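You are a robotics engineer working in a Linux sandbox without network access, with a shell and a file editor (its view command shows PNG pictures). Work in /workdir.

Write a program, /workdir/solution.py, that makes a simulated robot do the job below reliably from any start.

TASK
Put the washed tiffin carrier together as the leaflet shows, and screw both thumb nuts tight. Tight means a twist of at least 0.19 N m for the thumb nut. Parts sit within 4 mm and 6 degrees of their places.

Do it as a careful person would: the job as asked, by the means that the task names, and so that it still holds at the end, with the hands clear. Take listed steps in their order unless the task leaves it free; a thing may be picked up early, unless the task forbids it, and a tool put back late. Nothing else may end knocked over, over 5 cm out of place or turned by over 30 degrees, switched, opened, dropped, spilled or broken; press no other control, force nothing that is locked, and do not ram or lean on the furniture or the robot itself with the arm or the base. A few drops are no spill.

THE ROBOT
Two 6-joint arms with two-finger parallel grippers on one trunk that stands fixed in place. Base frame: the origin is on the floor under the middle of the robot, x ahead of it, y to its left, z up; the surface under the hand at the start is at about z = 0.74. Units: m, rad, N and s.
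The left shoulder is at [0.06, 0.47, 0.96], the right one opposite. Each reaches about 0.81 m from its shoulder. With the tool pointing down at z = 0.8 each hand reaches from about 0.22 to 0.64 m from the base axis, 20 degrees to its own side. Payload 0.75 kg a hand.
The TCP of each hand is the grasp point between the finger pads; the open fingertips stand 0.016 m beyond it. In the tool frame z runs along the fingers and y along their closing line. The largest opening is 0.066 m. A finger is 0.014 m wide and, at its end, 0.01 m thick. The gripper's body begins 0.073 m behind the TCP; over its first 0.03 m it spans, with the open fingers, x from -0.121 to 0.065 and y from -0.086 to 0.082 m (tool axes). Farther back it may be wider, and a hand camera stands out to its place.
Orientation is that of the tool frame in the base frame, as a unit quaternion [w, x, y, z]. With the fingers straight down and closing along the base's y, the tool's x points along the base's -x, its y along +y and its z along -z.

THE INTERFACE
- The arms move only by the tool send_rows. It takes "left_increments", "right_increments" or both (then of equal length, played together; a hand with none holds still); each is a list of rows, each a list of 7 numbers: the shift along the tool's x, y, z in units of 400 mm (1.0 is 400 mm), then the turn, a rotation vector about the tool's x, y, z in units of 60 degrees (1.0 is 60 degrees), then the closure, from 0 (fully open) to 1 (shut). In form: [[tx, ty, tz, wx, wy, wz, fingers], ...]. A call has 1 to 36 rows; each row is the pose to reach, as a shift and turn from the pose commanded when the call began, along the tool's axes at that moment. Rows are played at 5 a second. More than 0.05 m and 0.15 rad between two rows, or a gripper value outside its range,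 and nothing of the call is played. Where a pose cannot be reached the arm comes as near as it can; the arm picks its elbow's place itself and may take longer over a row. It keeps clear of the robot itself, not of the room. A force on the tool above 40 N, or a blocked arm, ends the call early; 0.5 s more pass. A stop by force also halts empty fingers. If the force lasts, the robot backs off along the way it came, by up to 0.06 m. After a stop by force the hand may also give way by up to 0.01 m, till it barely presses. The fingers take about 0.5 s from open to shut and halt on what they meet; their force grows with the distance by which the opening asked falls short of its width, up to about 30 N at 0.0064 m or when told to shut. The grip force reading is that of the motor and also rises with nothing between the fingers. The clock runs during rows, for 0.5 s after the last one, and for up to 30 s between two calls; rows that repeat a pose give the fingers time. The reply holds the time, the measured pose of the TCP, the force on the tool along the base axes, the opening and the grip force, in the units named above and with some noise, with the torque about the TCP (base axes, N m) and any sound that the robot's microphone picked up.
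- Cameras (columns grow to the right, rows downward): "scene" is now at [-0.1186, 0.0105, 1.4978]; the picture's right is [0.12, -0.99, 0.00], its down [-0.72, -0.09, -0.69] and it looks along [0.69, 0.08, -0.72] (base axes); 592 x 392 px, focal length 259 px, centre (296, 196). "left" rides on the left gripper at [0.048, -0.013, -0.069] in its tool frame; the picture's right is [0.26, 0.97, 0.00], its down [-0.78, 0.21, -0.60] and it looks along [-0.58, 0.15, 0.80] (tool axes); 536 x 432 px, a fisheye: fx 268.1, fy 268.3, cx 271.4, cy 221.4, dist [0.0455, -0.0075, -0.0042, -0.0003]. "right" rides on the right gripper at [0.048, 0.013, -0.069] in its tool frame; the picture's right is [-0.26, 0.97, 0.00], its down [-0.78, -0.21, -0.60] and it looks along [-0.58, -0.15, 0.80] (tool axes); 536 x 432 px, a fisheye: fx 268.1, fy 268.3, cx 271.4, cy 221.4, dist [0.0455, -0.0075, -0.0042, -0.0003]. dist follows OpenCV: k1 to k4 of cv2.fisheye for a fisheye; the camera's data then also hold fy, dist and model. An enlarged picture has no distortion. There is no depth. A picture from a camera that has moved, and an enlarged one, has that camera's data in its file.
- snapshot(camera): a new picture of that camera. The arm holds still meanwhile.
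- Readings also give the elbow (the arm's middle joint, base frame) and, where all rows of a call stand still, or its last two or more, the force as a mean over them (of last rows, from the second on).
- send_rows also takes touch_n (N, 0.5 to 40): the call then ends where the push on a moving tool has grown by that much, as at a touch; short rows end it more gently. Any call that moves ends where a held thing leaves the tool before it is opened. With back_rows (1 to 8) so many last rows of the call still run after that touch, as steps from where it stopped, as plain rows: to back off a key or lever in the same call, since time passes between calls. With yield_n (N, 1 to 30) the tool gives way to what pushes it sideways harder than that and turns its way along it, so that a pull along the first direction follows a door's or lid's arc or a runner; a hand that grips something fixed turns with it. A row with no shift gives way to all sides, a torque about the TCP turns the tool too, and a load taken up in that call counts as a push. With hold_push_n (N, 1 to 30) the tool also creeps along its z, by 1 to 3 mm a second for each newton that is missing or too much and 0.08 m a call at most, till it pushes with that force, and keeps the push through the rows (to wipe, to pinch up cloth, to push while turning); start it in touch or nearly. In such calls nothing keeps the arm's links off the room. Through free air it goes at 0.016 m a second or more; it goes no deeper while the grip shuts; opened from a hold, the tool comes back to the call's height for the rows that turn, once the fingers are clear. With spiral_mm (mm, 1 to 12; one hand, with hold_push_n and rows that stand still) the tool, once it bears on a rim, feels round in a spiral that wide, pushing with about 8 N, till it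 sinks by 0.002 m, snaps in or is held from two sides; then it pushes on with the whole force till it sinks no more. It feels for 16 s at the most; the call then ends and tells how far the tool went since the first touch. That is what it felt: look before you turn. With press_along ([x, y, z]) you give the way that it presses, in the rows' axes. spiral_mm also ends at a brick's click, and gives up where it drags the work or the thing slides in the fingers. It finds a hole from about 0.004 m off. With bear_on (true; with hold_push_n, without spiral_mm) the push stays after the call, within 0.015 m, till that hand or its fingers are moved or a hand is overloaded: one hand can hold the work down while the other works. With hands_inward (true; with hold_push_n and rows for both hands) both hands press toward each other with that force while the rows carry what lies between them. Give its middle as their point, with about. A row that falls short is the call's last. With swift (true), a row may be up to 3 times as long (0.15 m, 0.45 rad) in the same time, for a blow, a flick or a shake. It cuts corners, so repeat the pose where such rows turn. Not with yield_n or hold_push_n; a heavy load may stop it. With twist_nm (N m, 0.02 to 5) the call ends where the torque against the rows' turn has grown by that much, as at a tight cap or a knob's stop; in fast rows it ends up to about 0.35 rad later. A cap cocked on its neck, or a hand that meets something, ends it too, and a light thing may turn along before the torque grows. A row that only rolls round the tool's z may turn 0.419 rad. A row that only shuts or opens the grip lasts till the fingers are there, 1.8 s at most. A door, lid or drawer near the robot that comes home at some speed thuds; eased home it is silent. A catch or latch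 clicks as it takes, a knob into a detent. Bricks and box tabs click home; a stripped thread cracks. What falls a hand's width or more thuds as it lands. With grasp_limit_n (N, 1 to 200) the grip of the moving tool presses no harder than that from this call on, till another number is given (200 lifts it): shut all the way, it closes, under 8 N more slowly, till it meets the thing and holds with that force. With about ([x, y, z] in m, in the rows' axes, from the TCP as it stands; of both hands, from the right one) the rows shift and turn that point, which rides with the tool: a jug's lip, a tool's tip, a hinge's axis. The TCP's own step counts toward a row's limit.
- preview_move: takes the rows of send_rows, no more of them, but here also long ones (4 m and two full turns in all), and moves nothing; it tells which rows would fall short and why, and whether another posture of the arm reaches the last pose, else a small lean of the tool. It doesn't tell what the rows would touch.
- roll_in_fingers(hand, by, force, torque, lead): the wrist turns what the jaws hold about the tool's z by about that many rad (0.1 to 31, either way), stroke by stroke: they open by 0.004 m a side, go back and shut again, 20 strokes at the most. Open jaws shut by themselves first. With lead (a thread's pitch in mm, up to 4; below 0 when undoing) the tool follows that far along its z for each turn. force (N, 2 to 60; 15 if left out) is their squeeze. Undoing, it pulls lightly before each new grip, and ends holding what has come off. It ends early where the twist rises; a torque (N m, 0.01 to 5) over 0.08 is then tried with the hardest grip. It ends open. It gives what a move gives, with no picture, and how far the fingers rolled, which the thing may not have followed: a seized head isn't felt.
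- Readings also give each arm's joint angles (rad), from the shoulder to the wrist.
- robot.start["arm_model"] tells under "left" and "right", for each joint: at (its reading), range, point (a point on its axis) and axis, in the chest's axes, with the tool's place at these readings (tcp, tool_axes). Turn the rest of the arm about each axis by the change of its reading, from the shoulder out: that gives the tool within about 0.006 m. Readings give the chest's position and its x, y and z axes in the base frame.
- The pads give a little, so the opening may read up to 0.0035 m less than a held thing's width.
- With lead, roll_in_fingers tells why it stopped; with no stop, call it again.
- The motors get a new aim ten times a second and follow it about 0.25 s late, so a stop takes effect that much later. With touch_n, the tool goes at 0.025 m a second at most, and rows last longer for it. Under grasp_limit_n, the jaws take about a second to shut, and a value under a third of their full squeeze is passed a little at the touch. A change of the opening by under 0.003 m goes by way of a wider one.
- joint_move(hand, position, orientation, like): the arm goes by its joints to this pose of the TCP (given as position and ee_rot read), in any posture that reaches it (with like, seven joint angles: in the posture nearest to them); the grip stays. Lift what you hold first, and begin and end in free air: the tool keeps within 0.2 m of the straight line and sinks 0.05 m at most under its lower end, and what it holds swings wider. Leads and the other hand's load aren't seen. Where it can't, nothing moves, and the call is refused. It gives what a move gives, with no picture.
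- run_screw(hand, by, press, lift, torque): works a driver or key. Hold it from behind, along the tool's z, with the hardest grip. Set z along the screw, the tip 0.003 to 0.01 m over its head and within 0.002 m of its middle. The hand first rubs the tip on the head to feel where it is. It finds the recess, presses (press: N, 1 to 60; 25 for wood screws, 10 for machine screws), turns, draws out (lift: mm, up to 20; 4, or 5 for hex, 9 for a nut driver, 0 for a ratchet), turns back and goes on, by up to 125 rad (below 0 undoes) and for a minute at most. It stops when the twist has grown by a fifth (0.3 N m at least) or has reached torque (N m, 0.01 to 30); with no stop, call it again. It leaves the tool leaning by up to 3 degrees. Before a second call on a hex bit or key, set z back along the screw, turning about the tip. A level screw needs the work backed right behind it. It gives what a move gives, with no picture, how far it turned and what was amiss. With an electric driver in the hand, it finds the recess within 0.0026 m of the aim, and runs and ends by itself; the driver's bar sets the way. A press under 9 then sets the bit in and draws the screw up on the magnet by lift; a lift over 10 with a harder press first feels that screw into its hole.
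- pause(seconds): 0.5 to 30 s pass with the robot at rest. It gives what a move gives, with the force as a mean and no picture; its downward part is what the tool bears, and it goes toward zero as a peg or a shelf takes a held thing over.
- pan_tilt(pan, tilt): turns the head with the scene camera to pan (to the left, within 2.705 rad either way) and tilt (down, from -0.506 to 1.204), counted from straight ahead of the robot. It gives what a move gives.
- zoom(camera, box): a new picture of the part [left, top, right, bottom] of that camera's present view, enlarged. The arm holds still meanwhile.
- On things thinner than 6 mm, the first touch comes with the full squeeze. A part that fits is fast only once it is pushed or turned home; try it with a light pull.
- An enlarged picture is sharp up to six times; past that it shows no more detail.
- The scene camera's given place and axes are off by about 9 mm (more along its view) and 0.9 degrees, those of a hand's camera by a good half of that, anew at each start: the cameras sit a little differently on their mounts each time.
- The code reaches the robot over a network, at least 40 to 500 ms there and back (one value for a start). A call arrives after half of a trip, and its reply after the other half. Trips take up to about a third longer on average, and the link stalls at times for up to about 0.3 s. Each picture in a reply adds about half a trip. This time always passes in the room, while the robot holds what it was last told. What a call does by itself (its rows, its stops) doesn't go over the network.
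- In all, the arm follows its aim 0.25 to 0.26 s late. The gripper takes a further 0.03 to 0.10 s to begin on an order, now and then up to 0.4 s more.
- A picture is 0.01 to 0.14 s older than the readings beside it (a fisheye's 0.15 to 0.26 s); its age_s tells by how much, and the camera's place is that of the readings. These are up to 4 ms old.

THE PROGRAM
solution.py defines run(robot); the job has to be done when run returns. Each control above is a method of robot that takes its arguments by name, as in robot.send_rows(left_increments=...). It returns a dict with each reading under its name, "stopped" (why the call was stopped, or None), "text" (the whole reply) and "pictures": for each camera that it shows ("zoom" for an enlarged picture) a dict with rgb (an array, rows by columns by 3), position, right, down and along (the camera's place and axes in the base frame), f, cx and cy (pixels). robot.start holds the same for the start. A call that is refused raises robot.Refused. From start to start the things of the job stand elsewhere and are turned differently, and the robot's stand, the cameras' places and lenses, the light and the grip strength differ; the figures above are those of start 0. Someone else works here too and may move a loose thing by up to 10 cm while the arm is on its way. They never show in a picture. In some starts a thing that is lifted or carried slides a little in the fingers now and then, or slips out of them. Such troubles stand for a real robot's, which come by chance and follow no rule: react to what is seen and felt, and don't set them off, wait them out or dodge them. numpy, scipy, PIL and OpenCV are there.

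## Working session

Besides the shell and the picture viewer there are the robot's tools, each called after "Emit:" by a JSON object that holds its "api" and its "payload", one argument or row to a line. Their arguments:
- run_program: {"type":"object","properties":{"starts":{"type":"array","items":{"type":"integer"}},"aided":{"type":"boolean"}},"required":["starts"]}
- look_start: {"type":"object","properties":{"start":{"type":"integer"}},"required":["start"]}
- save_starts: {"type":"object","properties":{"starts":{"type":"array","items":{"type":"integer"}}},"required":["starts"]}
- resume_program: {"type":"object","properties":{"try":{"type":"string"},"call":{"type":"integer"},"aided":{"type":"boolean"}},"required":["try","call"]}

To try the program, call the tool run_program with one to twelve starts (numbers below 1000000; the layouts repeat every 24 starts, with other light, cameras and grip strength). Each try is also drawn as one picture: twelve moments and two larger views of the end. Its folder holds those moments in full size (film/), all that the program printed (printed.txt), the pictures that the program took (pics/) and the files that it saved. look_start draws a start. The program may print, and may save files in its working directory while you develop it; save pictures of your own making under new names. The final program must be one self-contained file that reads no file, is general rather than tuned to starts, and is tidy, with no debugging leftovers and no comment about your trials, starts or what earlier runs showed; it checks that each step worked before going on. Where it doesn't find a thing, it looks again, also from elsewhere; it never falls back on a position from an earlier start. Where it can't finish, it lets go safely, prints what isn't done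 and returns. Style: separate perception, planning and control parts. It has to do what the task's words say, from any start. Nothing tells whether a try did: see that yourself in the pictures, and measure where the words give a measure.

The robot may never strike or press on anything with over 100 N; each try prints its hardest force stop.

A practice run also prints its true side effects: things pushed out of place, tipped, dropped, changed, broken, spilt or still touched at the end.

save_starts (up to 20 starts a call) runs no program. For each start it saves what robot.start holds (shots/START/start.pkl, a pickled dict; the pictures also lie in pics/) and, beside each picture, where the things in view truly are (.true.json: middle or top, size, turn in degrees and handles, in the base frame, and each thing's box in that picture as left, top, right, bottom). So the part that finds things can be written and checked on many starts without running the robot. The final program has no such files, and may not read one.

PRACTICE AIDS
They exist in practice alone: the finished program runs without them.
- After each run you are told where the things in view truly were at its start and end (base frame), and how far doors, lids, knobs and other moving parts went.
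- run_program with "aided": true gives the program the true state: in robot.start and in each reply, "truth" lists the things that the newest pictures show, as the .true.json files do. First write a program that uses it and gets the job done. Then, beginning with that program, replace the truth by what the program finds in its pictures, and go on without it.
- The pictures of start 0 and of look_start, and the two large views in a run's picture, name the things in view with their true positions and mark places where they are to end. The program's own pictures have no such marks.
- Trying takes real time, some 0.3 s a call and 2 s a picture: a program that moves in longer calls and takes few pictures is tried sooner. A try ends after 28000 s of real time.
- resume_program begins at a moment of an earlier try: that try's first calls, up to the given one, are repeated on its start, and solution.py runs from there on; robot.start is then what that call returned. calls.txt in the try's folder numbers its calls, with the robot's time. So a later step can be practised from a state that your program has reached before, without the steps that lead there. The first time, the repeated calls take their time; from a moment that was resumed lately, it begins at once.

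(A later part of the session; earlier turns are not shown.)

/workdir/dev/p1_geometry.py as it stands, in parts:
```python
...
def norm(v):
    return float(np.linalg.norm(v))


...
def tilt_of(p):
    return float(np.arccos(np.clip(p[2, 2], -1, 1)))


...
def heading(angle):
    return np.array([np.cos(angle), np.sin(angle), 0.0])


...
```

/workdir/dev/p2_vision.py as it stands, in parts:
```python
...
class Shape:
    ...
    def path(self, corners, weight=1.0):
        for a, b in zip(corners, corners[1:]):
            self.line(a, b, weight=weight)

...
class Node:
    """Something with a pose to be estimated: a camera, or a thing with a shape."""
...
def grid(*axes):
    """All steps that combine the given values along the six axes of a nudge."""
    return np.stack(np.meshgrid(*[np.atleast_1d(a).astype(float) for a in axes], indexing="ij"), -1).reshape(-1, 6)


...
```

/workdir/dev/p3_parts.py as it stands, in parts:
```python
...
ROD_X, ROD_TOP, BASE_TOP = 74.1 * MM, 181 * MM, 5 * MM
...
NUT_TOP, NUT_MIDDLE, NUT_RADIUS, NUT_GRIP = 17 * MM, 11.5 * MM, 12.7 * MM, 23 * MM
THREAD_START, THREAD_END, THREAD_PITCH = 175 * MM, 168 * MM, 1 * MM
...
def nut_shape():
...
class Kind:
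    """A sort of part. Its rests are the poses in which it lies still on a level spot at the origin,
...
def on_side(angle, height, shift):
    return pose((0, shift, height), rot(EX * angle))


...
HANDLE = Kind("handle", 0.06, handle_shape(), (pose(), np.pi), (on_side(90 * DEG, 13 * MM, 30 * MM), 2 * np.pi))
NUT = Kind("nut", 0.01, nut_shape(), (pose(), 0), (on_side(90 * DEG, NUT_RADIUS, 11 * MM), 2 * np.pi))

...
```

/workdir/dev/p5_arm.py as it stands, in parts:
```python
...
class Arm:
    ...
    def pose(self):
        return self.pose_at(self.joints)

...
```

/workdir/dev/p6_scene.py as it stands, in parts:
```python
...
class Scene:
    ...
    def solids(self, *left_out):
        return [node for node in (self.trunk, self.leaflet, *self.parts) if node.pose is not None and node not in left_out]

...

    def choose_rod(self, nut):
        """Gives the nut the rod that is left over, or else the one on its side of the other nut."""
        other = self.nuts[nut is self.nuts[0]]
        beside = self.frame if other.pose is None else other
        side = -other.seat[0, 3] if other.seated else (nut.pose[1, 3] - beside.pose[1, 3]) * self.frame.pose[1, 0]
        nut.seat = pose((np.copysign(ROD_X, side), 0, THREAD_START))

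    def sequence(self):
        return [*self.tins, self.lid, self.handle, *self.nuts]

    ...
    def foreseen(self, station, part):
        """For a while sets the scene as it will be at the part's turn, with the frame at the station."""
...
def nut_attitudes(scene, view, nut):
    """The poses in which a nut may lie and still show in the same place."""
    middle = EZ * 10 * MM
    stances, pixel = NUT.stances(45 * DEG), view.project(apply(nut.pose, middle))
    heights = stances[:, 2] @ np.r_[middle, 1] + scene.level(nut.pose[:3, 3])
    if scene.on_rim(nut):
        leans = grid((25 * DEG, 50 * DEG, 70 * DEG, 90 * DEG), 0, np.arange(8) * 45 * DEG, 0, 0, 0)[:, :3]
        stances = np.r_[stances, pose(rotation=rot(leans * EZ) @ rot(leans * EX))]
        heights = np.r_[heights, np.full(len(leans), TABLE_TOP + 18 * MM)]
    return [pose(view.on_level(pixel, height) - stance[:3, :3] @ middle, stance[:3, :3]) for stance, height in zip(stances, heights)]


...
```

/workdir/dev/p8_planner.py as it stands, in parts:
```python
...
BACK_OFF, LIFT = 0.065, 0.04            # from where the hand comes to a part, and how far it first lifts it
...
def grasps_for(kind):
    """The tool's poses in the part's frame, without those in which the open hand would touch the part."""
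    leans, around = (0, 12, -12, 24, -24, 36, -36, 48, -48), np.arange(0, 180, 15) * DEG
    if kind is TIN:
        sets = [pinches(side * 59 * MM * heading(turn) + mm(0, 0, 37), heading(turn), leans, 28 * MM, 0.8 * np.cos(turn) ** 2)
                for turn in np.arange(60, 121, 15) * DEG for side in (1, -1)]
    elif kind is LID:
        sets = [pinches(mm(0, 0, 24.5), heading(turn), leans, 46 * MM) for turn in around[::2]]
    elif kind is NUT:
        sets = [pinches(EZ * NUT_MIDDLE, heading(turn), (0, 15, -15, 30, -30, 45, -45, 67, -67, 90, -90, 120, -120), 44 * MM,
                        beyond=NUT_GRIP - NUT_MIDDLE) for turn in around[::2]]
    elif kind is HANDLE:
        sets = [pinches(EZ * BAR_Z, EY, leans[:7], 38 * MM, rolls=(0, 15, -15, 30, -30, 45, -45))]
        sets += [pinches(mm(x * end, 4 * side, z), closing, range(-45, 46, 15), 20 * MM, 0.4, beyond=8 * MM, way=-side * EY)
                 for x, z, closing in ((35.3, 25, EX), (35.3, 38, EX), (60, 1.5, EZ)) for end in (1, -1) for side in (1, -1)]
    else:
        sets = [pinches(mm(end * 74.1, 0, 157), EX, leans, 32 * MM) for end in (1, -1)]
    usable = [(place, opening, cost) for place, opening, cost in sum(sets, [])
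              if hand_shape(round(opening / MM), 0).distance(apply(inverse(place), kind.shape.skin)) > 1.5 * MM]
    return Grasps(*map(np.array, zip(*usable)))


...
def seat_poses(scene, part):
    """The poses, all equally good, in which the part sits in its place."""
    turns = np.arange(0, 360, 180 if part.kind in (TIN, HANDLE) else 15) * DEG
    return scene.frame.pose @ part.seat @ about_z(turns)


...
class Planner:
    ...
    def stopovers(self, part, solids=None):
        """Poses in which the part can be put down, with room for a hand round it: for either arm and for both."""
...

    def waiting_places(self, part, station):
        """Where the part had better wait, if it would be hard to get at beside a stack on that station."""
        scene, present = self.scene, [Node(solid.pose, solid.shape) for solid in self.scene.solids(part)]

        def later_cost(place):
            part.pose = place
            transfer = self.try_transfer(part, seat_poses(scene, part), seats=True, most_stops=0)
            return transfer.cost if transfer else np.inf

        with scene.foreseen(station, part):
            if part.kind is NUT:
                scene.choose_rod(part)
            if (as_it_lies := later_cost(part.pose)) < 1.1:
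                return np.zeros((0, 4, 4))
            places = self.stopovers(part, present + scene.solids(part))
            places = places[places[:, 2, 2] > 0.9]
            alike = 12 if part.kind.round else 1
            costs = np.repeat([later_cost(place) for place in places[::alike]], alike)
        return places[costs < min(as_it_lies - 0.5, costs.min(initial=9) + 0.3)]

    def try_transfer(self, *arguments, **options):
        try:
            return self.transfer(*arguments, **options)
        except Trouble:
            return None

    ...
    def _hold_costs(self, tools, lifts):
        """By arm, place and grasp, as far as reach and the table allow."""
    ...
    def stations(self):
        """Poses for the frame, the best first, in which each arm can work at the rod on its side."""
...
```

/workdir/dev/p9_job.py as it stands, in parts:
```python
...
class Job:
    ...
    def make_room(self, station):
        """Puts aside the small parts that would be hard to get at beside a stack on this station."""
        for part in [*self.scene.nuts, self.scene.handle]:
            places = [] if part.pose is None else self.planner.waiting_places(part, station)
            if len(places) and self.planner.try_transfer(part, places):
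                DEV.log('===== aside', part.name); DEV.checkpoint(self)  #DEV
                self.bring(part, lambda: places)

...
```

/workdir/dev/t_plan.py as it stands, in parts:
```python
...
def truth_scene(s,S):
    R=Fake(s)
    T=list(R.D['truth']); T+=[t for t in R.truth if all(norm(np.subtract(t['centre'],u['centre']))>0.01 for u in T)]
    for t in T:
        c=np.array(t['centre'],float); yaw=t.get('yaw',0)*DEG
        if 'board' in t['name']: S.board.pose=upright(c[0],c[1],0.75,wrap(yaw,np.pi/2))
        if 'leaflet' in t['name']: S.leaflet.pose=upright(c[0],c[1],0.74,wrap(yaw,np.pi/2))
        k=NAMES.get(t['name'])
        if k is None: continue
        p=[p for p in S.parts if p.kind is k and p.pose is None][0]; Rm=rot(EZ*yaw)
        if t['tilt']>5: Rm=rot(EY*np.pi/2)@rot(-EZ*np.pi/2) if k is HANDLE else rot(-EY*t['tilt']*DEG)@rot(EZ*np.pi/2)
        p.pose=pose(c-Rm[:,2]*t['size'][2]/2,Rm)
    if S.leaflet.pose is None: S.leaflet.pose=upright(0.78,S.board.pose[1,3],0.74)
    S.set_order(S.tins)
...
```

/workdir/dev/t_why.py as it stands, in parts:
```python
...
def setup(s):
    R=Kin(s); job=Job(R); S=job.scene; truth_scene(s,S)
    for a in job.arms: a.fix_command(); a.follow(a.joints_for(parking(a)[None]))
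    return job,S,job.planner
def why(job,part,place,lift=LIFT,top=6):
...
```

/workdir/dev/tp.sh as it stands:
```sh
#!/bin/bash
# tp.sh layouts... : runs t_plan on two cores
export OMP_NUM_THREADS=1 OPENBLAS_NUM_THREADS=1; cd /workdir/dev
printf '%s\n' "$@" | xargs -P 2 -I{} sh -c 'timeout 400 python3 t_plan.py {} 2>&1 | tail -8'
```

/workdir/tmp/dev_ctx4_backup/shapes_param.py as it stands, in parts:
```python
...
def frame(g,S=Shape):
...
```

```bash
cd /workdir/dev; python3 - <<'E'
s=open('p8_planner.py').read()
s=s.replace('''heading(turn), leans, 28 * MM, 0.8 * np.cos(turn) ** 2)
                for turn in np.arange(60, 121, 15) * DEG for side in (1, -1)]''','''heading(turn), leans, 28 * MM, 0.8 * np.cos(turn) ** 2)
                for turn in np.arange(30, 151, 15) * DEG for side in (1, -1)]''')
s=s.replace("(0, 12, -12, 24, -24, 36, -36, 48, -48)","(0, 12, -12, 24, -24, 36, -36, 48, -48, 58, -58)")
s=s.replace('''        return places[costs < min(as_it_lies - 0.5, costs.min(initial=9) + 0.3)]
''','''        places = places[costs < min(as_it_lies - 0.5, costs.min(initial=9) + 0.3)]
        transfer = len(places) and self.try_transfer(part, places)
        return places if transfer and transfer.cost < as_it_lies else places[:0]
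''')
open('p8_planner.py','w').write(s)
s=open('p9_job.py').read()
s=s.replace('''            places = [] if part.pose is None else self.planner.waiting_places(part, station)
            if len(places) and self.planner.try_transfer(part, places):
''','''            if part.pose is not None and len(places := self.planner.waiting_places(part, station)):
''')
open('p9_job.py','w').write(s)
E
cat > /tmp/d3.py <<'E'
import sys; sys.path.insert(0,'/workdir/dev')
from t_why import *
job,S,P=setup(10); st=next(P.stations()); nut=max(S.nuts,key=lambda n:n.pose[1,3])
W=P.waiting_places(nut,st); print(W[::12,:3,3].round(2))
so=P.stopovers(nut)[::24]; print(so[:,:3,3].round(2))
for p in so[::3]: why(job,nut,p,top=3)
job,S,P=setup(15); st=next(P.stations()); h=S.handle
with S.foreseen(st,h):
    so=P.stopovers(h).reshape(-1,18,4,4); print(so[:,0,:3,3].round(2))
    g=grasps_for(HANDLE); c=P._hold_costs(so[2][:,None]@g.poses,np.full(18,LIFT))[1]
    for k in (119,162,161,163,204): print(k,(g.poses[k][:3,3]*1000).round(),g.poses[k][:3,2].round(2),c[:,k].round(1))
    for goal in seat_poses(S,h): why(job,h,goal,0.03,30)
    print([(k,np.isfinite(c[6:,k]).sum()) for k in range(len(g.poses)) if np.isfinite(c[6:,k]).any() and np.isfinite(c[:6,k]).any()])
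E
export OMP_NUM_THREADS=1 OPENBLAS_NUM_THREADS=1; python3 /tmp/d3.py | cut -c1-900
```

```text
   station [ 0.349 -0.013] [-0.038  0.112  0.     0.     0.     0.   ] 0.7
   plan nut [(0, 5, 0, 6)] [0.22, 0.41] 82
   plan nut [(0, 54, 0, 14)] [0.05, 0.41] 89
   plan nut [(1, 55, 0, 3)] [0.05, 1.45] 237
   plan nut [(0, 12, 0, 4)] [1.31, 1.66] 470
   plan nut [(0, 27, 0, 5)] [0.12, 0.19] 77
   plan nut [(1, 55, 0, 3)] [0.05, 1.45] 233
   plan nut [(0, 9, 0, 7)] [0.45, 0.66] 167
   plan nut [(0, 1, 0, 7)] [0.0, 0.19] 39
   plan nut [(1, 55, 0, 3)] [0.05, 1.45] 310
[]
[[ 0.27  0.01  0.75]
 [ 0.29  0.35  0.74]
 [ 0.27 -0.27  0.75]
 [ 0.27 -0.07  0.75]
 [ 0.35  0.37  0.74]
 [ 0.27 -0.17  0.75]
 [ 0.33  0.03  0.75]
 [ 0.41  0.31  0.74]
 [ 0.41 -0.31  0.75]]
nut [0.27 0.01 0.75] tilt 0 reachable [52 49]
  left clear 34 [(56, 0.06, 0.0, 15), (4, 0.07, 0.0, 15), (133, 0.08, 0.0, 15)]
      57 lean 15 [('furn', -13)] floor 4
  right clear 29 [(134, 0.07, 0.0, 15), (3, 0.08, 0.0, 15), (108, 0.09, 0.01, 15)]
nut [ 0.27 -0.07  0.75] tilt 0 reachable [38 60]
  left clear 24 [(30, 0.26, 0.0, 15), (5, 0.28, 0.0, 15), (4, 0.28, 0.0, 15)]
  right clear 34 [(1, 0.0, 0.0, 0), (26, 0.0, 0.0, 0), (27, 0.0, 0.0, 0)]
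nut [0.33 0.03 0.75] tilt 0 reachable [51 39]
  left clear 29 [(57, 0.07, 0.0, 15), (56, 0.07, 0.0, 15), (5, 0.07, 0.0, 15)]
  right clear 22 [(3, 0.23, 0.42, 15), (108, 0.24, 0.18, 15), (109, 0.24, 0.18, 15)]
      134 lean 15 [('frame', 2)] floor 3
      2 lean 15 [('frame', 1)] floor 4
   station [0.358 0.005] [-0.012  0.112  0.     0.     0.    -1.396] 1.0
[[ 0.27  0.15  0.75]
 [ 0.33  0.39  0.74]
 [ 0.33 -0.33  0.75]
 [ 0.53 -0.01  0.75]
 [ 0.41  0.39  0.74]
 [ 0.35 -0.27  0.75]
 [ 0.29 -0.17  0.75]
 [ 0.47  0.23  0.75]
 [ 0.41 -0.33  0.75]]
119 [ 35. -11.  21.] [0.   0.87 0.5 ] [inf inf inf inf inf inf inf inf inf inf inf inf inf inf inf inf inf inf]
162 [ 35. -11.  34.] [0.   0.87 0.5 ] [inf inf inf inf inf inf inf inf inf inf inf inf inf inf inf inf inf inf]
161 [ 35. -11.  34.] [0.   0.87 0.5 ] [inf inf inf inf inf inf inf inf inf inf inf inf inf inf inf inf inf inf]
163 [ 35. -10.  32.] [0.   0.71 0.71] [inf inf inf inf inf inf inf inf inf inf inf inf inf inf inf inf inf inf]
204 [ 64. -11.   2.] [-0.5   0.87  0.  ] [inf inf inf inf inf inf inf inf inf inf inf inf inf inf inf inf inf inf]
handle [0.358 0.005 0.915] tilt 0 reachable [56 55]
  left clear 52 [(19, 0.1, 0.0, 19), (18, 0.14, 0.0, 19), (43, 0.14, 0.0, 24), (42, 0.14, 0.0, 24), (46, 0.2, 0.0, 28), (47, 0.2, 0.0, 28), (9, 0.24, 0.0, 30), (23, 0.28, 0.0, 32), (71, 0.31, 0.0, 36), (70, 0.31, 0.0, 36), (14, 0.33, 0.0, 12), (15, 0.33, 0.0, 12), (45, 0.35, 0.0, 28), (44, 0.35, 0.0, 28), (72, 0.37, 0.0, 39), (73, 0.37, 0.0, 39), (74, 0.38, 0.0, 39), (75, 0.38, 0.0, 39), (51, 0.39, 0.0, 38), (4, 0.49, 0.0, 15), (5, 0.49, 0.0, 15), (50, 0.52, 0.0, 38), (13, 0.54, 0.0, 45), (77, 0.55, 0.0, 46), (76, 0.55, 0.0, 46), (27, 0.57, 0.0, 46), (41, 0.6, 0.0, 46), (22, 0.66, 0.0, 32), (108, 0.68, 0.39, 45), (107, 0.68,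 0.39, 45)]
  right clear 51 [(32, 0.1, 0.0, 19), (56, 0.14, 0.0, 24), (57, 0.15, 0.0, 24), (60, 0.2, 0.0, 28), (61, 0.27, 0.0, 28), (58, 0.27, 0.0, 28), (59, 0.27, 0.0, 28), (36, 0.28, 0.0, 32), (8, 0.31, 0.0, 30), (84, 0.31, 0.0, 36), (85, 0.31, 0.0, 36), (33, 0.32, 0.0, 19), (87, 0.37, 0.0, 39), (86, 0.37, 0.0, 39), (64, 0.37, 0.0, 38), (89, 0.4, 0.0, 39), (88, 0.4, 0.0, 39), (29, 0.42, 0.0, 12), (28, 0.42, 0.0, 12), (91, 0.53, 0.0, 46), (90, 0.53, 0.0, 46), (12, 0.54, 0.0, 45), (40, 0.57, 0.0, 46), (68, 0.67, 0.0, 50), (130, 0.68, 0.4, 45), (129, 0.68, 0.4, 45), (127, 0.71, 0.42, 60), (128, 0.71, 0.42, 60), (173, 0.71, 0.27, 60), (174, 0.71, 0.11, 60)]
handle [0.358 0.005 0.915] tilt 0 reachable [56 55]
  left clear 52 [(30, 0.1, 0.0, 19), (31, 0.14, 0.0, 19), (57, 0.14, 0.0, 24), (56, 0.14, 0.0, 24), (59, 0.2, 0.0, 28), (58, 0.2, 0.0, 28), (6, 0.24, 0.0, 30), (34, 0.28, 0.0, 32), (85, 0.31, 0.0, 36), (84, 0.31, 0.0, 36), (28, 0.33, 0.0, 12), (29, 0.33, 0.0, 12), (61, 0.35, 0.0, 28), (60, 0.35, 0.0, 28), (89, 0.37, 0.0, 39), (88, 0.37, 0.0, 39), (87, 0.38, 0.0, 39), (86, 0.38, 0.0, 39), (62, 0.39, 0.0, 38), (3, 0.49, 0.0, 15), (2, 0.49, 0.0, 15), (63, 0.52, 0.0, 38), (10, 0.54, 0.0, 45), (93, 0.55, 0.0, 46), (92, 0.55, 0.0, 46), (38, 0.57, 0.0, 46), (24, 0.6, 0.0, 46), (35, 0.66, 0.0, 32), (132, 0.68, 0.39, 45), (131, 0.68, 0.39, 45)]
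  right clear 51 [(17, 0.1, 0.0, 19), (43, 0.14, 0.0, 24), (42, 0.15, 0.0, 24), (45, 0.2, 0.0, 28), (44, 0.27, 0.0, 28), (47, 0.27, 0.0, 28), (46, 0.27, 0.0, 28), (21, 0.28, 0.0, 32), (7, 0.31, 0.0, 30), (70, 0.31, 0.0, 36), (71, 0.31, 0.0, 36), (16, 0.32, 0.0, 19), (75, 0.37, 0.0, 39), (74, 0.37, 0.0, 39), (49, 0.37, 0.0, 38), (72, 0.4, 0.0, 39), (73, 0.4, 0.0, 39), (15, 0.42, 0.0, 12), (14, 0.42, 0.0, 12), (78, 0.53, 0.0, 46), (79, 0.53, 0.0, 46), (11, 0.54, 0.0, 45), (25, 0.57, 0.0, 46), (53, 0.67, 0.0, 50), (109, 0.68, 0.4, 45), (110, 0.68, 0.4, 45), (111, 0.71, 0.42, 60), (112, 0.71, 0.42, 60), (154, 0.71, 0.27, 60), (153, 0.71, 0.11, 60)]
[(105, np.int64(10)), (127, np.int64(10)), (151, np.int64(10)), (173, np.int64(10))]
```

```bash
cd /workdir/dev; python3 - <<'E'
s=open('t_plan.py').read()
s=s.replace("rot(EY*np.pi/2)@rot(-EZ*np.pi/2) if k is HANDLE","rot(EY*np.pi/2)@rot(EZ*np.pi/2) if k is HANDLE").replace("rot(-EY*t['tilt']*DEG)@rot(EZ*np.pi/2)","rot(-EY*t['tilt']*DEG)@rot(-EZ*np.pi/2)")
open('t_plan.py','w').write(s)
s=open('p3_parts.py').read()
s=s.replace('''NUT = Kind("nut", 0.01, nut_shape(), (pose(), 0), (on_side(90 * DEG, NUT_RADIUS, 11 * MM), 2 * np.pi))''','''NUT = Kind("nut", 0.01, nut_shape(), (pose(), 0), (on_side(45 * DEG, 5.3 * MM, 8 * MM), 2 * np.pi),
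           (on_side(90 * DEG, NUT_RADIUS, 11 * MM), 2 * np.pi))''')
open('p3_parts.py','w').write(s)
s=open('p6_scene.py').read()
a=s.index("    def choose_rod("); b=s.index("    def sequence(")
s=s[:a]+s[b:]
s=s.replace("leans = grid((25 * DEG, 50 * DEG, 70 * DEG, 90 * DEG), 0,","leans = grid((20 * DEG, 65 * DEG), 0,")
open('p6_scene.py','w').write(s)
s=open('p8_planner.py').read()
a=s.index("    def waiting_places("); b=s.index("    def try_transfer(")
s=s[:a]+'''    def seating_cost(self, part):
        transfer = self.try_transfer(part, seat_poses(self.scene, part), seats=True, most_stops=0)
        return transfer.cost if transfer else np.inf

    def share_rods(self):
        """Gives the loose nuts the free rods to which they are most easily brought."""
        nuts, rods = self.scene.nuts, pose([(side * ROD_X, 0, THREAD_START) for side in (1, -1)])

        def cost(nut, rod):
            if nut.seated or nut.pose is None:
                return 100 * (nut.seated and nut.seat[0, 3] != rod[0, 3])
            nut.seat = rod
            return min(self.seating_cost(nut), 4 + tilt_of(nut.pose) + norm((self.scene.frame.pose @ rod - nut.pose)[:2, 3]))

        for nut, rod in zip(nuts, min(rods, rods[::-1], key=lambda order: sum(map(cost, nuts, order)))):
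            if not nut.seated:
                nut.seat = rod

    def waiting_places(self, part, station):
        """Where the part had better wait, if it would be hard to get at beside a stack on that station."""
        scene, present = self.scene, [Node(solid.pose, solid.shape) for solid in self.scene.solids(part)]
        with scene.foreseen(station, part):
            if (as_it_lies := self.seating_cost(part)) < 1.1:
                return []
            places, costs = self.stopovers(part, present + scene.solids(part)), []
            places, alike = places[places[:, 2, 2] > 0.9], 12 if part.kind.round else 1
            for part.pose in places[::alike]:
                costs += [self.seating_cost(part)] * alike
        places = places[np.less(costs, min(as_it_lies - 0.5, min(costs, default=0) + 0.3))]
        transfer = len(places) and self.try_transfer(part, places)
        return places if transfer and transfer.cost < as_it_lies else []

'''+s[b:]
open('p8_planner.py','w').write(s)
s=open('p9_job.py').read()
s=s.replace('''        for part in [*self.scene.nuts, self.scene.handle]:
''','''        with self.scene.foreseen(station, self.scene.nuts[0]):
            self.planner.share_rods()
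        for part in [*self.scene.nuts, self.scene.handle]:
''').replace("scene.choose_rod(part)","self.planner.share_rods()")
open('p9_job.py','w').write(s)
E
./tp.sh 2 6 10 15 23 7 8 11 12 13 14 16 17 18
```

```text
6 ok 58s rows 2366 [0.41 0.  ] -2 Nr:0.4 Fr:0.4 tr:0.5 tl:0.2 tl:1.9 lr:0.3 hr:1.7 nl:0.6 nr:0.5
2 ok 74s rows 2538 [0.36 0.01] -1 Nl:2.7 Nr:0.7 Fl:0.3 tr:0.1 tl:0.1 tl:0.1 lr:0.1 hl:0.3 nl:1.4 nr:0.5
10 ok 113s rows 2615 [ 0.35 -0.01] 0 Nr:1.1 Nl:0.4 Fr:0.3 tr:0.1 tl:0.1 tl:0.4 lr:0.1 hr:0.5 nl:0.2 nr:1.7
15 ok 108s rows 2785 [0.36 0.  ] -3 Nr:1.5 Nl:0.4 Hr:4.7 Hl:1.6 Fr:0.3 tr:0.1 tl:0.1 tl:0.1 lr:0.1 hl:0.2 nl:0.2 nr:0.4
7 ok 60s rows 2531 [ 0.37 -0.  ] 3 Nl:0.3 Fl:1.0 tr:0.3 tl:0.1 tl:0.5 lr:0.1 hr:1.2 nl:0.2 nr:0.2
23 ok 81s rows 2677 [ 0.35 -0.01] 0 Nl:1.4 Hr:4.5 Hl:1.6 Fr:0.3 tr:0.1 tl:0.2 tl:0.5 lr:0.1 hl:0.2 nl:0.5 nr:0.5
8 ok 59s rows 2416 [0.36 0.  ] -1 Nl:0.4 Fl:0.4 tr:0.2 tl:0.1 tl:0.1 lr:0.1 hr:1.8 nl:0.2 nr:0.3
12 ok 50s rows 2369 [ 0.35 -0.03] 0 Fr:0.3 tr:0.0 tl:0.1 tl:0.2 lr:0.1 hr:1.0 nr:0.3 nr:0.9
11 ok 110s rows 2781 [ 0.36 -0.  ] -1 Nr:4.8 Nr:2.7 Nl:1.0 Fr:0.3 Nr:2.8 tr:0.1 tl:0.1 tl:0.1 lr:0.1 hr:0.2 nr:0.2 nl:0.4
13 ok 53s rows 2409 [0.36 0.  ] -4 Nr:1.1 Fr:0.3 tr:0.2 tl:0.1 tl:0.1 lr:0.1 hr:0.9 nl:0.4 nr:0.2
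14 ok 83s rows 2501 [ 0.36 -0.  ] -3 Nl:0.4 Nr:0.4 Fr:0.4 tr:0.3 tl:0.1 tl:0.1 lr:0.1 hl:1.2 nl:0.2 nr:0.2
16 ok 74s rows 2462 [0.38 0.  ] 0 Nr:2.7 Fr:1.8 tr:0.1 tl:0.1 tl:0.1 lr:0.3 hl:1.4 nl:0.6 nr:0.3
17 ok 56s rows 2400 [0.36 0.01] 0 Nr:1.0 Fl:0.3 tr:0.1 tl:0.1 tl:0.0 lr:0.1 hl:0.6 nl:0.3 nr:0.5
18 ok 87s rows 2554 [ 0.36 -0.01] -1 Nr:1.2 Nl:0.4 Fr:0.3 tr:0.1 tl:0.1 tl:0.5 lr:0.1 hr:0.4 nl:0.2 nr:0.2
```

```bash
cd /workdir; cat > dev/sol_dev.py <<'E'
import sys,os; os.environ['OMP_NUM_THREADS']=os.environ['OPENBLAS_NUM_THREADS']='1'; sys.path.insert(0,'/workdir/dev')
from p9_job import *
E
cp dev/sol_dev.py solution.py
cd dev; ./tp.sh 0 1 3 4 5 9 19 20 21 22
```

```text
0 ok 52s rows 2322 [0.37 0.02] 0 Fl:0.3 tr:0.2 tl:0.1 tl:0.1 lr:0.2 hl:0.7 nr:0.5 nl:0.5
1 ok 84s rows 2518 [ 0.35 -0.01] 0 Nr:1.1 Nl:0.4 Fr:0.3 tr:0.1 tl:0.1 tl:0.1 lr:0.1 hr:0.2 nl:0.3 nr:0.2
3 ok 86s rows 2556 [0.36 0.  ] 1 Nr:0.3 Fl:0.4 Nl:1.9 tr:0.1 tl:0.1 tl:0.1 lr:0.1 hl:1.0 nr:0.2 nl:0.2
4 ok 63s rows 2454 [0.39 0.01] -9 Nl:0.7 Fr:0.3 tr:0.2 tl:0.1 tl:0.7 lr:0.3 hr:0.9 nr:0.4 nl:0.4
9 ok 38s rows 2348 [ 0.35 -0.03] 4 Fr:0.3 tr:0.0 tl:0.1 tl:0.5 lr:0.1 hr:0.3 nr:0.9 nr:0.2
5 ok 56s rows 2390 [ 0.36 -0.  ] 0 Nl:0.4 Fr:0.3 tr:0.2 tl:0.1 tl:0.4 lr:0.1 hr:0.8 nr:0.4 nl:0.2
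20 ok 47s rows 2193 [0.38 0.02] -1 tr:0.1 tl:0.1 tl:0.1 lr:0.3 hl:1.1 nl:0.7 nr:0.5
19 ok 82s rows 2512 [ 0.35 -0.02] 0 Nr:0.4 Fl:0.4 tr:0.0 tl:0.1 tl:0.2 lr:0.1 hl:1.9 nl:0.2 nr:0.2
22 ok 58s rows 2413 [0.38 0.01] -1 Nl:0.8 Fl:0.4 tr:0.2 tl:0.1 tl:0.4 lr:0.2 hl:0.9 nl:0.2 nr:0.8
21 ok 93s rows 2461 [0.38 0.  ] 0 Nr:0.9 Nr:0.5 Fr:0.4 tr:0.1 tl:0.1 tl:0.5 lr:0.2 hr:1.7 nl:0.3 nr:0.3
```

Emit:
{"api": "run_program", "payload": {
  "starts": [0],
  "aided": true
}}

```text
start 0: the program crashed; ended at 1126 s after 366 calls; force stops 0; side effects: none; picture: runs/024_start0/film.png
truly, at the start (base frame, m): carrier frame middle [0.379, 0.065, 0.841], turned -90.0 degrees; food tin middle [0.56, -0.151, 0.777], turned 89.0 degrees; food tin middle [0.264, 0.29, 0.777], turned -68.0 degrees; food tin middle [0.539, 0.342, 0.777], turned 63.0 degrees; tin lid middle [0.274, -0.193, 0.766], turned 95.0 degrees; carrying handle middle [0.524, 0.065, 0.786], turned -87.0 degrees; thumb nut middle [0.248, -0.093, 0.758], turned 86.0 degrees; thumb nut middle [0.22, 0.145, 0.758], turned -110.0 degrees; brown draining board middle [0.399, 0.065, 0.745], turned -90.0 degrees; tiffin carrier leaflet middle [0.767, 0.111, 0.873], turned -87.0 degrees
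truly, at the end (base frame, m): carrier frame middle [0.372, 0.005, 0.841], turned -100.0 degrees; food tin middle [0.372, 0.005, 0.783], turned 80.0 degrees; food tin middle [0.372, 0.005, 0.833], turned 80.0 degrees; food tin middle [0.372, 0.006, 0.883], turned 80.0 degrees; tin lid middle [0.372, 0.007, 0.921], turned -153.0 degrees; carrying handle middle [0.371, 0.005, 0.951], turned -100.0 degrees; thumb nut middle [0.359, -0.068, 0.929], turned 154.0 degrees; thumb nut middle [0.22, 0.145, 0.758], turned -110.0 degrees; brown draining board middle [0.399, 0.065, 0.745], turned -90.0 degrees
]
   plan nut [(0, 26, 0, 5)] [0.33, 0.27] 113
   plan nut [(0, 26, 0, 5)] [0.33, 0.27] 113
   plan nut [(0, 83, 0, 14)] [0.06, 0.41] 69
   plan nut [(0, 5, 0, 20)] [0.32, 0.41] 137
   plan nut [(0, 106, 0, 24)] [0.05, 0.41] 64
Trouble: the nut was not seen for certain
   likely nut [(0.83, 5), (0.32, 45), (0.18, 45), (0.24, 45)]
  nut sweep 0.00 fit 0.82 [0.217 0.142 0.748] 5
   plan nut [(0, 130, 0, 21)] [0.38, 0.26] 56
   plan nut [(0, 130, 0, 21)] [0.38, 0.26] 56
   plan nut [(0, 83, 0, 14)] [0.06, 0.41] 68
   plan nut [(0, 135, 0, 10)] [0.06, 0.41] 68
   plan nut [(0, 5, 0, 20)] [0.25, 0.41] 122
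Trouble: the nut was not seen for certain
   likely nut [(0.83, 5), (0.2, 45), (0.33, 45), (0.24, 45)]
  nut sweep 0.00 fit 0.82 [0.216 0.141 0.748] 5
   plan nut [(0, 26, 0, 5)] [0.34, 0.26] 103
   plan nut [(0, 26, 0, 5)] [0.34, 0.26] 103
   plan nut [(0, 83, 0, 14)] [0.06, 0.41] 68
   plan nut [(0, 135, 0, 10)] [0.05, 0.41] 68
   plan nut [(0, 31, 0, 18)] [0.23, 0.41] 122
Trouble: the nut was not seen for certain
Traceback (most recent call last):
  File "/workdir/dev/p9_job.py", line 411, in work
    job.assemble()
    ~~~~~~~~~~~~^^
  File "/workdir/dev/p9_job.py", line 383, in assemble
    self.bring(part, lambda: seat_poses(scene, part), seats=True)
    ~~~~~~~~~~^^^^^^^^^^^^^^^^^^^^^^^^^^^^^^^^^^^^^^^^^^^^^^^^^^^
  File "/workdir/dev/p9_job.py", line 200, in bring
    taken = self.take(part, lambda: self.planner.transfer(part, goals(), seats))
  File "/workdir/dev/p9_job.py", line 229, in take
    transfer = self.approach(part, plan)
  File "/workdir/dev/p9_job.py", line 226, in approach
    raise Trouble(f"the {part.name} was not seen for certain")
p5_arm.Trouble: the nut was not seen for certain

During handling of the above exception, another exception occurred:

Traceback (most recent call last):
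  File "/workdir/dev/p9_job.py", line 399, in run
    work(job)
    ~~~~^^^^^
  File "/workdir/dev/p9_job.py", line 414, in work
    DEV.log('TROUBLE', trouble); DEV.troubled()  #DEV
                                 ~~~~~~~~~~~~^^
  File "/workdir/dev/devtools.py", line 18, in troubled
    if TROUBLES[0]>=TROUBLES[1]: raise End('too many troubles')
                                 ^^^^^^^^^^^^^^^^^^^^^^^^^^^^^^
devtools.End: too many troubles
```

```bash
cd /workdir/runs/024_start0; grep -v -e 'picture' -e ' obs ' log.txt | cut -c1-170 | tail -130
```

```text
 271.5 #94 look    0.3    0.5  139.1 | -0.20   0.15  -0.07 miss 0.9 mouth 86 [0.8  0.83]
 283.6 #98 look   -0.7    1.3   89.2 |  0.29   0.25  -0.11 miss 1.3 mouth 86 [0.79 0.83]
 295.4 #102 look    1.1    0.0   74.9 | -0.02  -0.26   0.41 miss 1.1 mouth 86 [0.78 0.82]
 312.5 #108 look   -0.8    0.2    0.1 | -0.03  -0.08   0.40 miss 1.1 mouth 86 [0.78 0.82]
 312.5 #108    truth food tin [0.367, 0.018, 0.783] 89.0 0 [0.756, 0.811]
 312.5 #108    truth food tin [0.367, 0.017, 0.833] 89.0 0 [0.806, 0.861]
 312.5 #108    truth carrier frame [0.367, 0.017, 0.841] -91.0 0 [0.75, 0.931]
 312.5 #108 ===== tin
 312.5 #108 checkpoint 108
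 338.7 #113 at grasp   -0.2    0.3    0.0 | -0.06   0.03   0.15
 340.0 #114 gripped 0.003 30.2    0.1    0.5    0.3 | -0.02  -0.07   0.25
 342.6 #117 in hand 0.003   -3.5   -1.4    0.4 | -0.08   0.04   3.36
 342.6 #117    truth food tin [0.536, 0.341, 0.817] 60.0 0 [0.789, 0.844]
 360.8 #122 look   -0.5    0.5   90.2 |  0.71   0.25  -0.42 miss 0.7 mouth 36 [0.8  0.83]
 374.5 #126 look   -1.5    0.8   40.3 |  0.09   0.31  -0.43 miss 1.8 mouth 36 [0.79 0.83]
 387.3 #130 look   -0.1    0.1   38.5 |  0.15  -0.17  -0.06 miss 0.3 mouth 36 [0.78 0.83]
 400.2 #134 look    0.7    1.0   24.2 |  0.13  -0.23   0.03 miss 1.1 mouth 36 [0.78 0.81]
 417.6 #140 look   -0.7    0.4    0.4 |  0.04   0.20   0.20 miss 0.9 mouth 36 [0.79 0.82]
 417.6 #140    truth food tin [0.367, 0.016, 0.833] 89.0 0 [0.806, 0.861]
 417.6 #140    truth food tin [0.367, 0.017, 0.883] 89.0 0 [0.856, 0.911]
 417.6 #140    truth carrier frame [0.367, 0.017, 0.841] -91.0 0 [0.75, 0.931]
 417.6 #140 ===== lid
 417.6 #140 checkpoint 140
 443.5 #145 at grasp    0.2    0.5    0.8 | -0.09   0.12   0.18
 444.8 #146 gripped 0.0227 30.1    0.4    0.6    0.9 | -0.05  -0.04   0.20
 447.4 #149 in hand 0.0227    1.3   -0.1    1.0 |  0.05  -0.41   0.19
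 447.4 #149    truth tin lid [0.275, -0.193, 0.805] 96.0 0 [0.789, 0.821]
 465.6 #154 look    1.9   -1.8   43.5 |  0.28   0.74  -0.24 miss 2.6 mouth 12 [0.8  0.82]
 476.9 #158 look    1.8   -0.4   14.5 | -0.70   0.08  -0.07 miss 1.9 mouth 12 [0.8  0.81]
 488.7 #162 look    0.2    0.5   16.1 |  0.22   0.02  -0.12 miss 0.6 mouth 12 [0.82 0.82]
 500.7 #166 look    0.3   -1.1    0.5 | -0.30   0.01   0.14 miss 1.1 mouth 12 [0.81 0.81]
 516.6 #172 look    0.6   -1.6   -0.4 | -1.39   0.93  -0.07 miss 1.7 mouth 12 [0.84 0.82]
 516.6 #172    truth tin lid [0.368, 0.018, 0.921] -146.0 0 [0.905, 0.937]
 516.6 #172    truth carrier frame [0.367, 0.017, 0.841] -91.0 0 [0.75, 0.931]
 516.6 #172 ===== handle
 516.6 #172 checkpoint 172
 546.8 #177 at grasp    0.3   -0.4    1.0 | -0.21  -0.07  -0.20
 548.2 #178 gripped 0.0148 30.0    0.6   -0.4    0.7 | -0.12  -0.30  -0.15
 550.7 #181 in hand 0.0148    1.0   -1.4   -1.0 |  1.32   0.55  -0.79
 550.7 #181    truth carrying handle [0.524, 0.067, 0.825] -87.0 2 [0.788, 0.862]
 568.2 #186 look   -0.2    0.7   28.9 | -0.50   0.22   0.34 miss 1.1 mouth 16 [0.72 0.82]
 579.9 #190 look   -0.4    0.7   19.3 |  0.02  -0.21   0.12 miss 0.9 mouth 16 [0.74 0.83]
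 591.8 #194 look   -1.5    1.3    5.9 |  0.23   0.13  -0.22 miss 2.1 mouth 16 [0.74 0.81]
 607.2 #200 look   -0.7   -0.5    0.5 | -0.11  -0.10  -0.06 miss 0.9 mouth 16 [0.79 0.82]
 607.2 #200    truth carrying handle [0.368, 0.017, 0.951] -91.0 0 [0.915, 0.987]
 607.2 #200    truth carrier frame [0.367, 0.017, 0.841] -91.0 0 [0.75, 0.931]
 607.2 #200 ===== nut
 607.2 #200 checkpoint 200
 634.1 #206 nut 0.70 [ 0.244 -0.099  0.751] [-0. -0.  1.]
 634.1 #206    truth thumb nut [0.248, -0.093, 0.758] 86.0 0 [0.75, 0.767]
 641.8 #207 at grasp   -0.8   -1.8   -0.4 | -0.32   0.20   0.35
 643.3 #208 gripped 0.0 23.5    0.1   -1.6   -0.2 | -0.28   0.06   0.17
 643.3 #208 TROUBLE the fingers missed the nut
 653.9 #214 stack at [0.363 0.013 0.753] 0.84
 653.9 #216 ===== nut
 653.9 #216 checkpoint 216
 678.2 #221 nut 0.70 [ 0.295 -0.089  0.751] [-0. -0.  1.]
 678.2 #221    truth thumb nut [0.299, -0.082, 0.758] 85.0 0 [0.75, 0.767]
 686.2 #222 at grasp   -0.3   -0.7   -0.4 | -0.17   0.10   0.14
 687.5 #223 gripped 0.0247 29.4    0.4   -0.4   -0.2 | -0.09  -0.16   0.27
 690.0 #226 in hand 0.0247    0.7   -0.7   -0.6 |  2.63  -2.08   0.96
 690.0 #226    truth thumb nut [0.3, -0.083, 0.798] 86.0 0 [0.79, 0.807]
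 708.6 #231 look    1.6    1.3   20.3 |  0.37   0.73   0.41 miss 2.0 mouth 6 [0.71 0.81]
 719.7 #235 look   -0.5    1.0   10.1 |  1.73  -2.48  -0.42 miss 1.1 mouth 6 [0.67 0.82]
 730.8 #239 look   -0.5   -0.1   11.0 |  0.66  -1.68   0.35 miss 0.5 mouth 6 [0.69 0.82]
 741.7 #243 look   -0.1    0.2   -0.2 | -0.34  -2.06  -0.21 miss 0.2 mouth 6 [0.69 0.83]
 754.2 #248 look   -1.7    0.8    0.0 | -0.02   0.53  -0.41 miss 1.8 mouth 6 [0.8  0.83]
 754.2 #248    truth thumb nut [0.366, -0.057, 0.933] 99.0 0 [0.925, 0.942]
 754.2 #248    truth carrier frame [0.367, 0.017, 0.841] -91.0 0 [0.75, 0.931]
 768.1 #254 stack [0.77 0.82] nut z 174.6
 768.1 #254    truth thumb nut [0.366, -0.057, 0.933] 99.0 0 [0.925, 0.942]
 768.1 #254    truth carrier frame [0.367, 0.017, 0.841] -91.0 0 [0.75, 0.931]
 777.9 #258 stack [0.75 0.8 ] nut z 173.9
 777.9 #258    truth thumb nut [0.366, -0.057, 0.933] 99.0 0 [0.925, 0.942]
 777.9 #258    truth carrier frame [0.367, 0.017, 0.841] -91.0 0 [0.75, 0.931]
 777.9 #258 at nut    0.6    1.0   -0.1 | -0.04  -0.23  -0.25
 806.6 #264 stack [0.81 0.79] nut z 173.2
 806.6 #264    truth thumb nut [0.365, -0.06, 0.932] 109.0 0 [0.924, 0.941]
 806.6 #264    truth carrier frame [0.368, 0.014, 0.841] -93.0 0 [0.75, 0.931]
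 806.6 #264 at nut    1.1    3.7    0.5 |  0.28  -0.04   0.98
 837.0 #271 stack [0.81 0.8 ] nut z 171.8
 837.0 #271    truth thumb nut [0.364, -0.061, 0.932] 120.0 0 [0.923, 0.94]
 837.0 #271    truth carrier frame [0.369, 0.012, 0.841] -94.0 0 [0.75, 0.931]
 837.0 #271 at nut    0.2    2.7    0.0 |  0.05  -0.07   1.22
 867.5 #278 stack [0.8  0.79] nut z 171.3
 867.5 #278    truth thumb nut [0.362, -0.064, 0.931] 134.0 0 [0.922, 0.939]
 867.5 #278    truth carrier frame [0.37, 0.01, 0.841] -96.0 0 [0.75, 0.931]
 867.5 #278 at nut    0.6    2.4    0.3 | -0.08   0.05   1.45
 897.9 #285 stack [0.76 0.78] nut z 170.4
 897.9 #285    truth thumb nut [0.361, -0.066, 0.93] 145.0 0 [0.921, 0.938]
 897.9 #285    truth carrier frame [0.371, 0.008, 0.841] -98.0 0 [0.75, 0.931]
 897.9 #285 at nut    0.6    2.7    0.2 | -0.04  -0.21   1.68
 937.0 #295 stack [0.77 0.82] nut z 169.9
 937.0 #295    truth thumb nut [0.359, -0.068, 0.929] 154.0 0 [0.92, 0.937]
 937.0 #295    truth carrier frame [0.372, 0.005, 0.841] -100.0 0 [0.75, 0.931]
 937.0 #295 ===== nut
 937.0 #295 checkpoint 295
 958.9 #301 nut 0.73 [0.216 0.14  0.753] [0.02 0.07 1.  ]
 958.9 #301    truth thumb nut [0.22, 0.145, 0.758] -110.0 0 [0.75, 0.767]
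 970.2 #306 nut 0.76 [0.219 0.141 0.752] [-0.13  0.02  0.99]
 970.2 #306    truth thumb nut [0.22, 0.145, 0.758] -110.0 0 [0.75, 0.767]
 981.8 #311 nut 0.70 [0.218 0.141 0.752] [-0.02 -0.02  1.  ]
 981.8 #311    truth thumb nut [0.22, 0.145, 0.758] -110.0 0 [0.75, 0.767]
 993.1 #316 nut 0.73 [0.216 0.14  0.753] [-0.01  0.05  1.  ]
 993.1 #316    truth thumb nut [0.22, 0.145, 0.758] -110.0 0 [0.75, 0.767]
 993.1 #316 TROUBLE the nut was not seen for certain
1005.0 #320 stack at [0.368 0.001 0.752] 0.82
1005.0 #321 ===== nut
1005.0 #321 checkpoint 321
1023.6 #326 nut 0.74 [0.216 0.139 0.753] [0.   0.09 1.  ]
1023.6 #326    truth thumb nut [0.22, 0.145, 0.758] -110.0 0 [0.75, 0.767]
1035.3 #331 nut 0.74 [0.217 0.141 0.752] [-0.01  0.05  1.  ]
1035.3 #331    truth thumb nut [0.22, 0.145, 0.758] -110.0 0 [0.75, 0.767]
1046.4 #336 nut 0.75 [0.218 0.141 0.752] [-0.11 -0.    0.99]
1046.4 #336    truth thumb nut [0.22, 0.145, 0.758] -110.0 0 [0.75, 0.767]
1057.5 #341 nut 0.72 [0.216 0.14  0.751] [-0.01  0.1   0.99]
1057.5 #341    truth thumb nut [0.22, 0.145, 0.758] -110.0 0 [0.75, 0.767]
1057.5 #341 TROUBLE the nut was not seen for certain
1069.2 #345 stack at [0.368 0.001 0.752] 0.83
1069.2 #346 ===== nut
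1069.2 #346 checkpoint 346
1088.7 #351 nut 0.73 [0.216 0.139 0.753] [-0.01  0.1   0.99]
1088.7 #351    truth thumb nut [0.22, 0.145, 0.758] -110.0 0 [0.75, 0.767]
1100.6 #356 nut 0.74 [0.217 0.14  0.752] [-0.02  0.06  1.  ]
1100.6 #356    truth thumb nut [0.22, 0.145, 0.758] -110.0 0 [0.75, 0.767]
1111.8 #361 nut 0.75 [0.218 0.141 0.752] [-0.12  0.01  0.99]
1111.8 #361    truth thumb nut [0.22, 0.145, 0.758] -110.0 0 [0.75, 0.767]
1122.9 #366 nut 0.70 [0.218 0.14  0.752] [-0.06  0.05  1.  ]
1122.9 #366    truth thumb nut [0.22, 0.145, 0.758] -110.0 0 [0.75, 0.767]
1122.9 #366 TROUBLE the nut was not seen for certain
```

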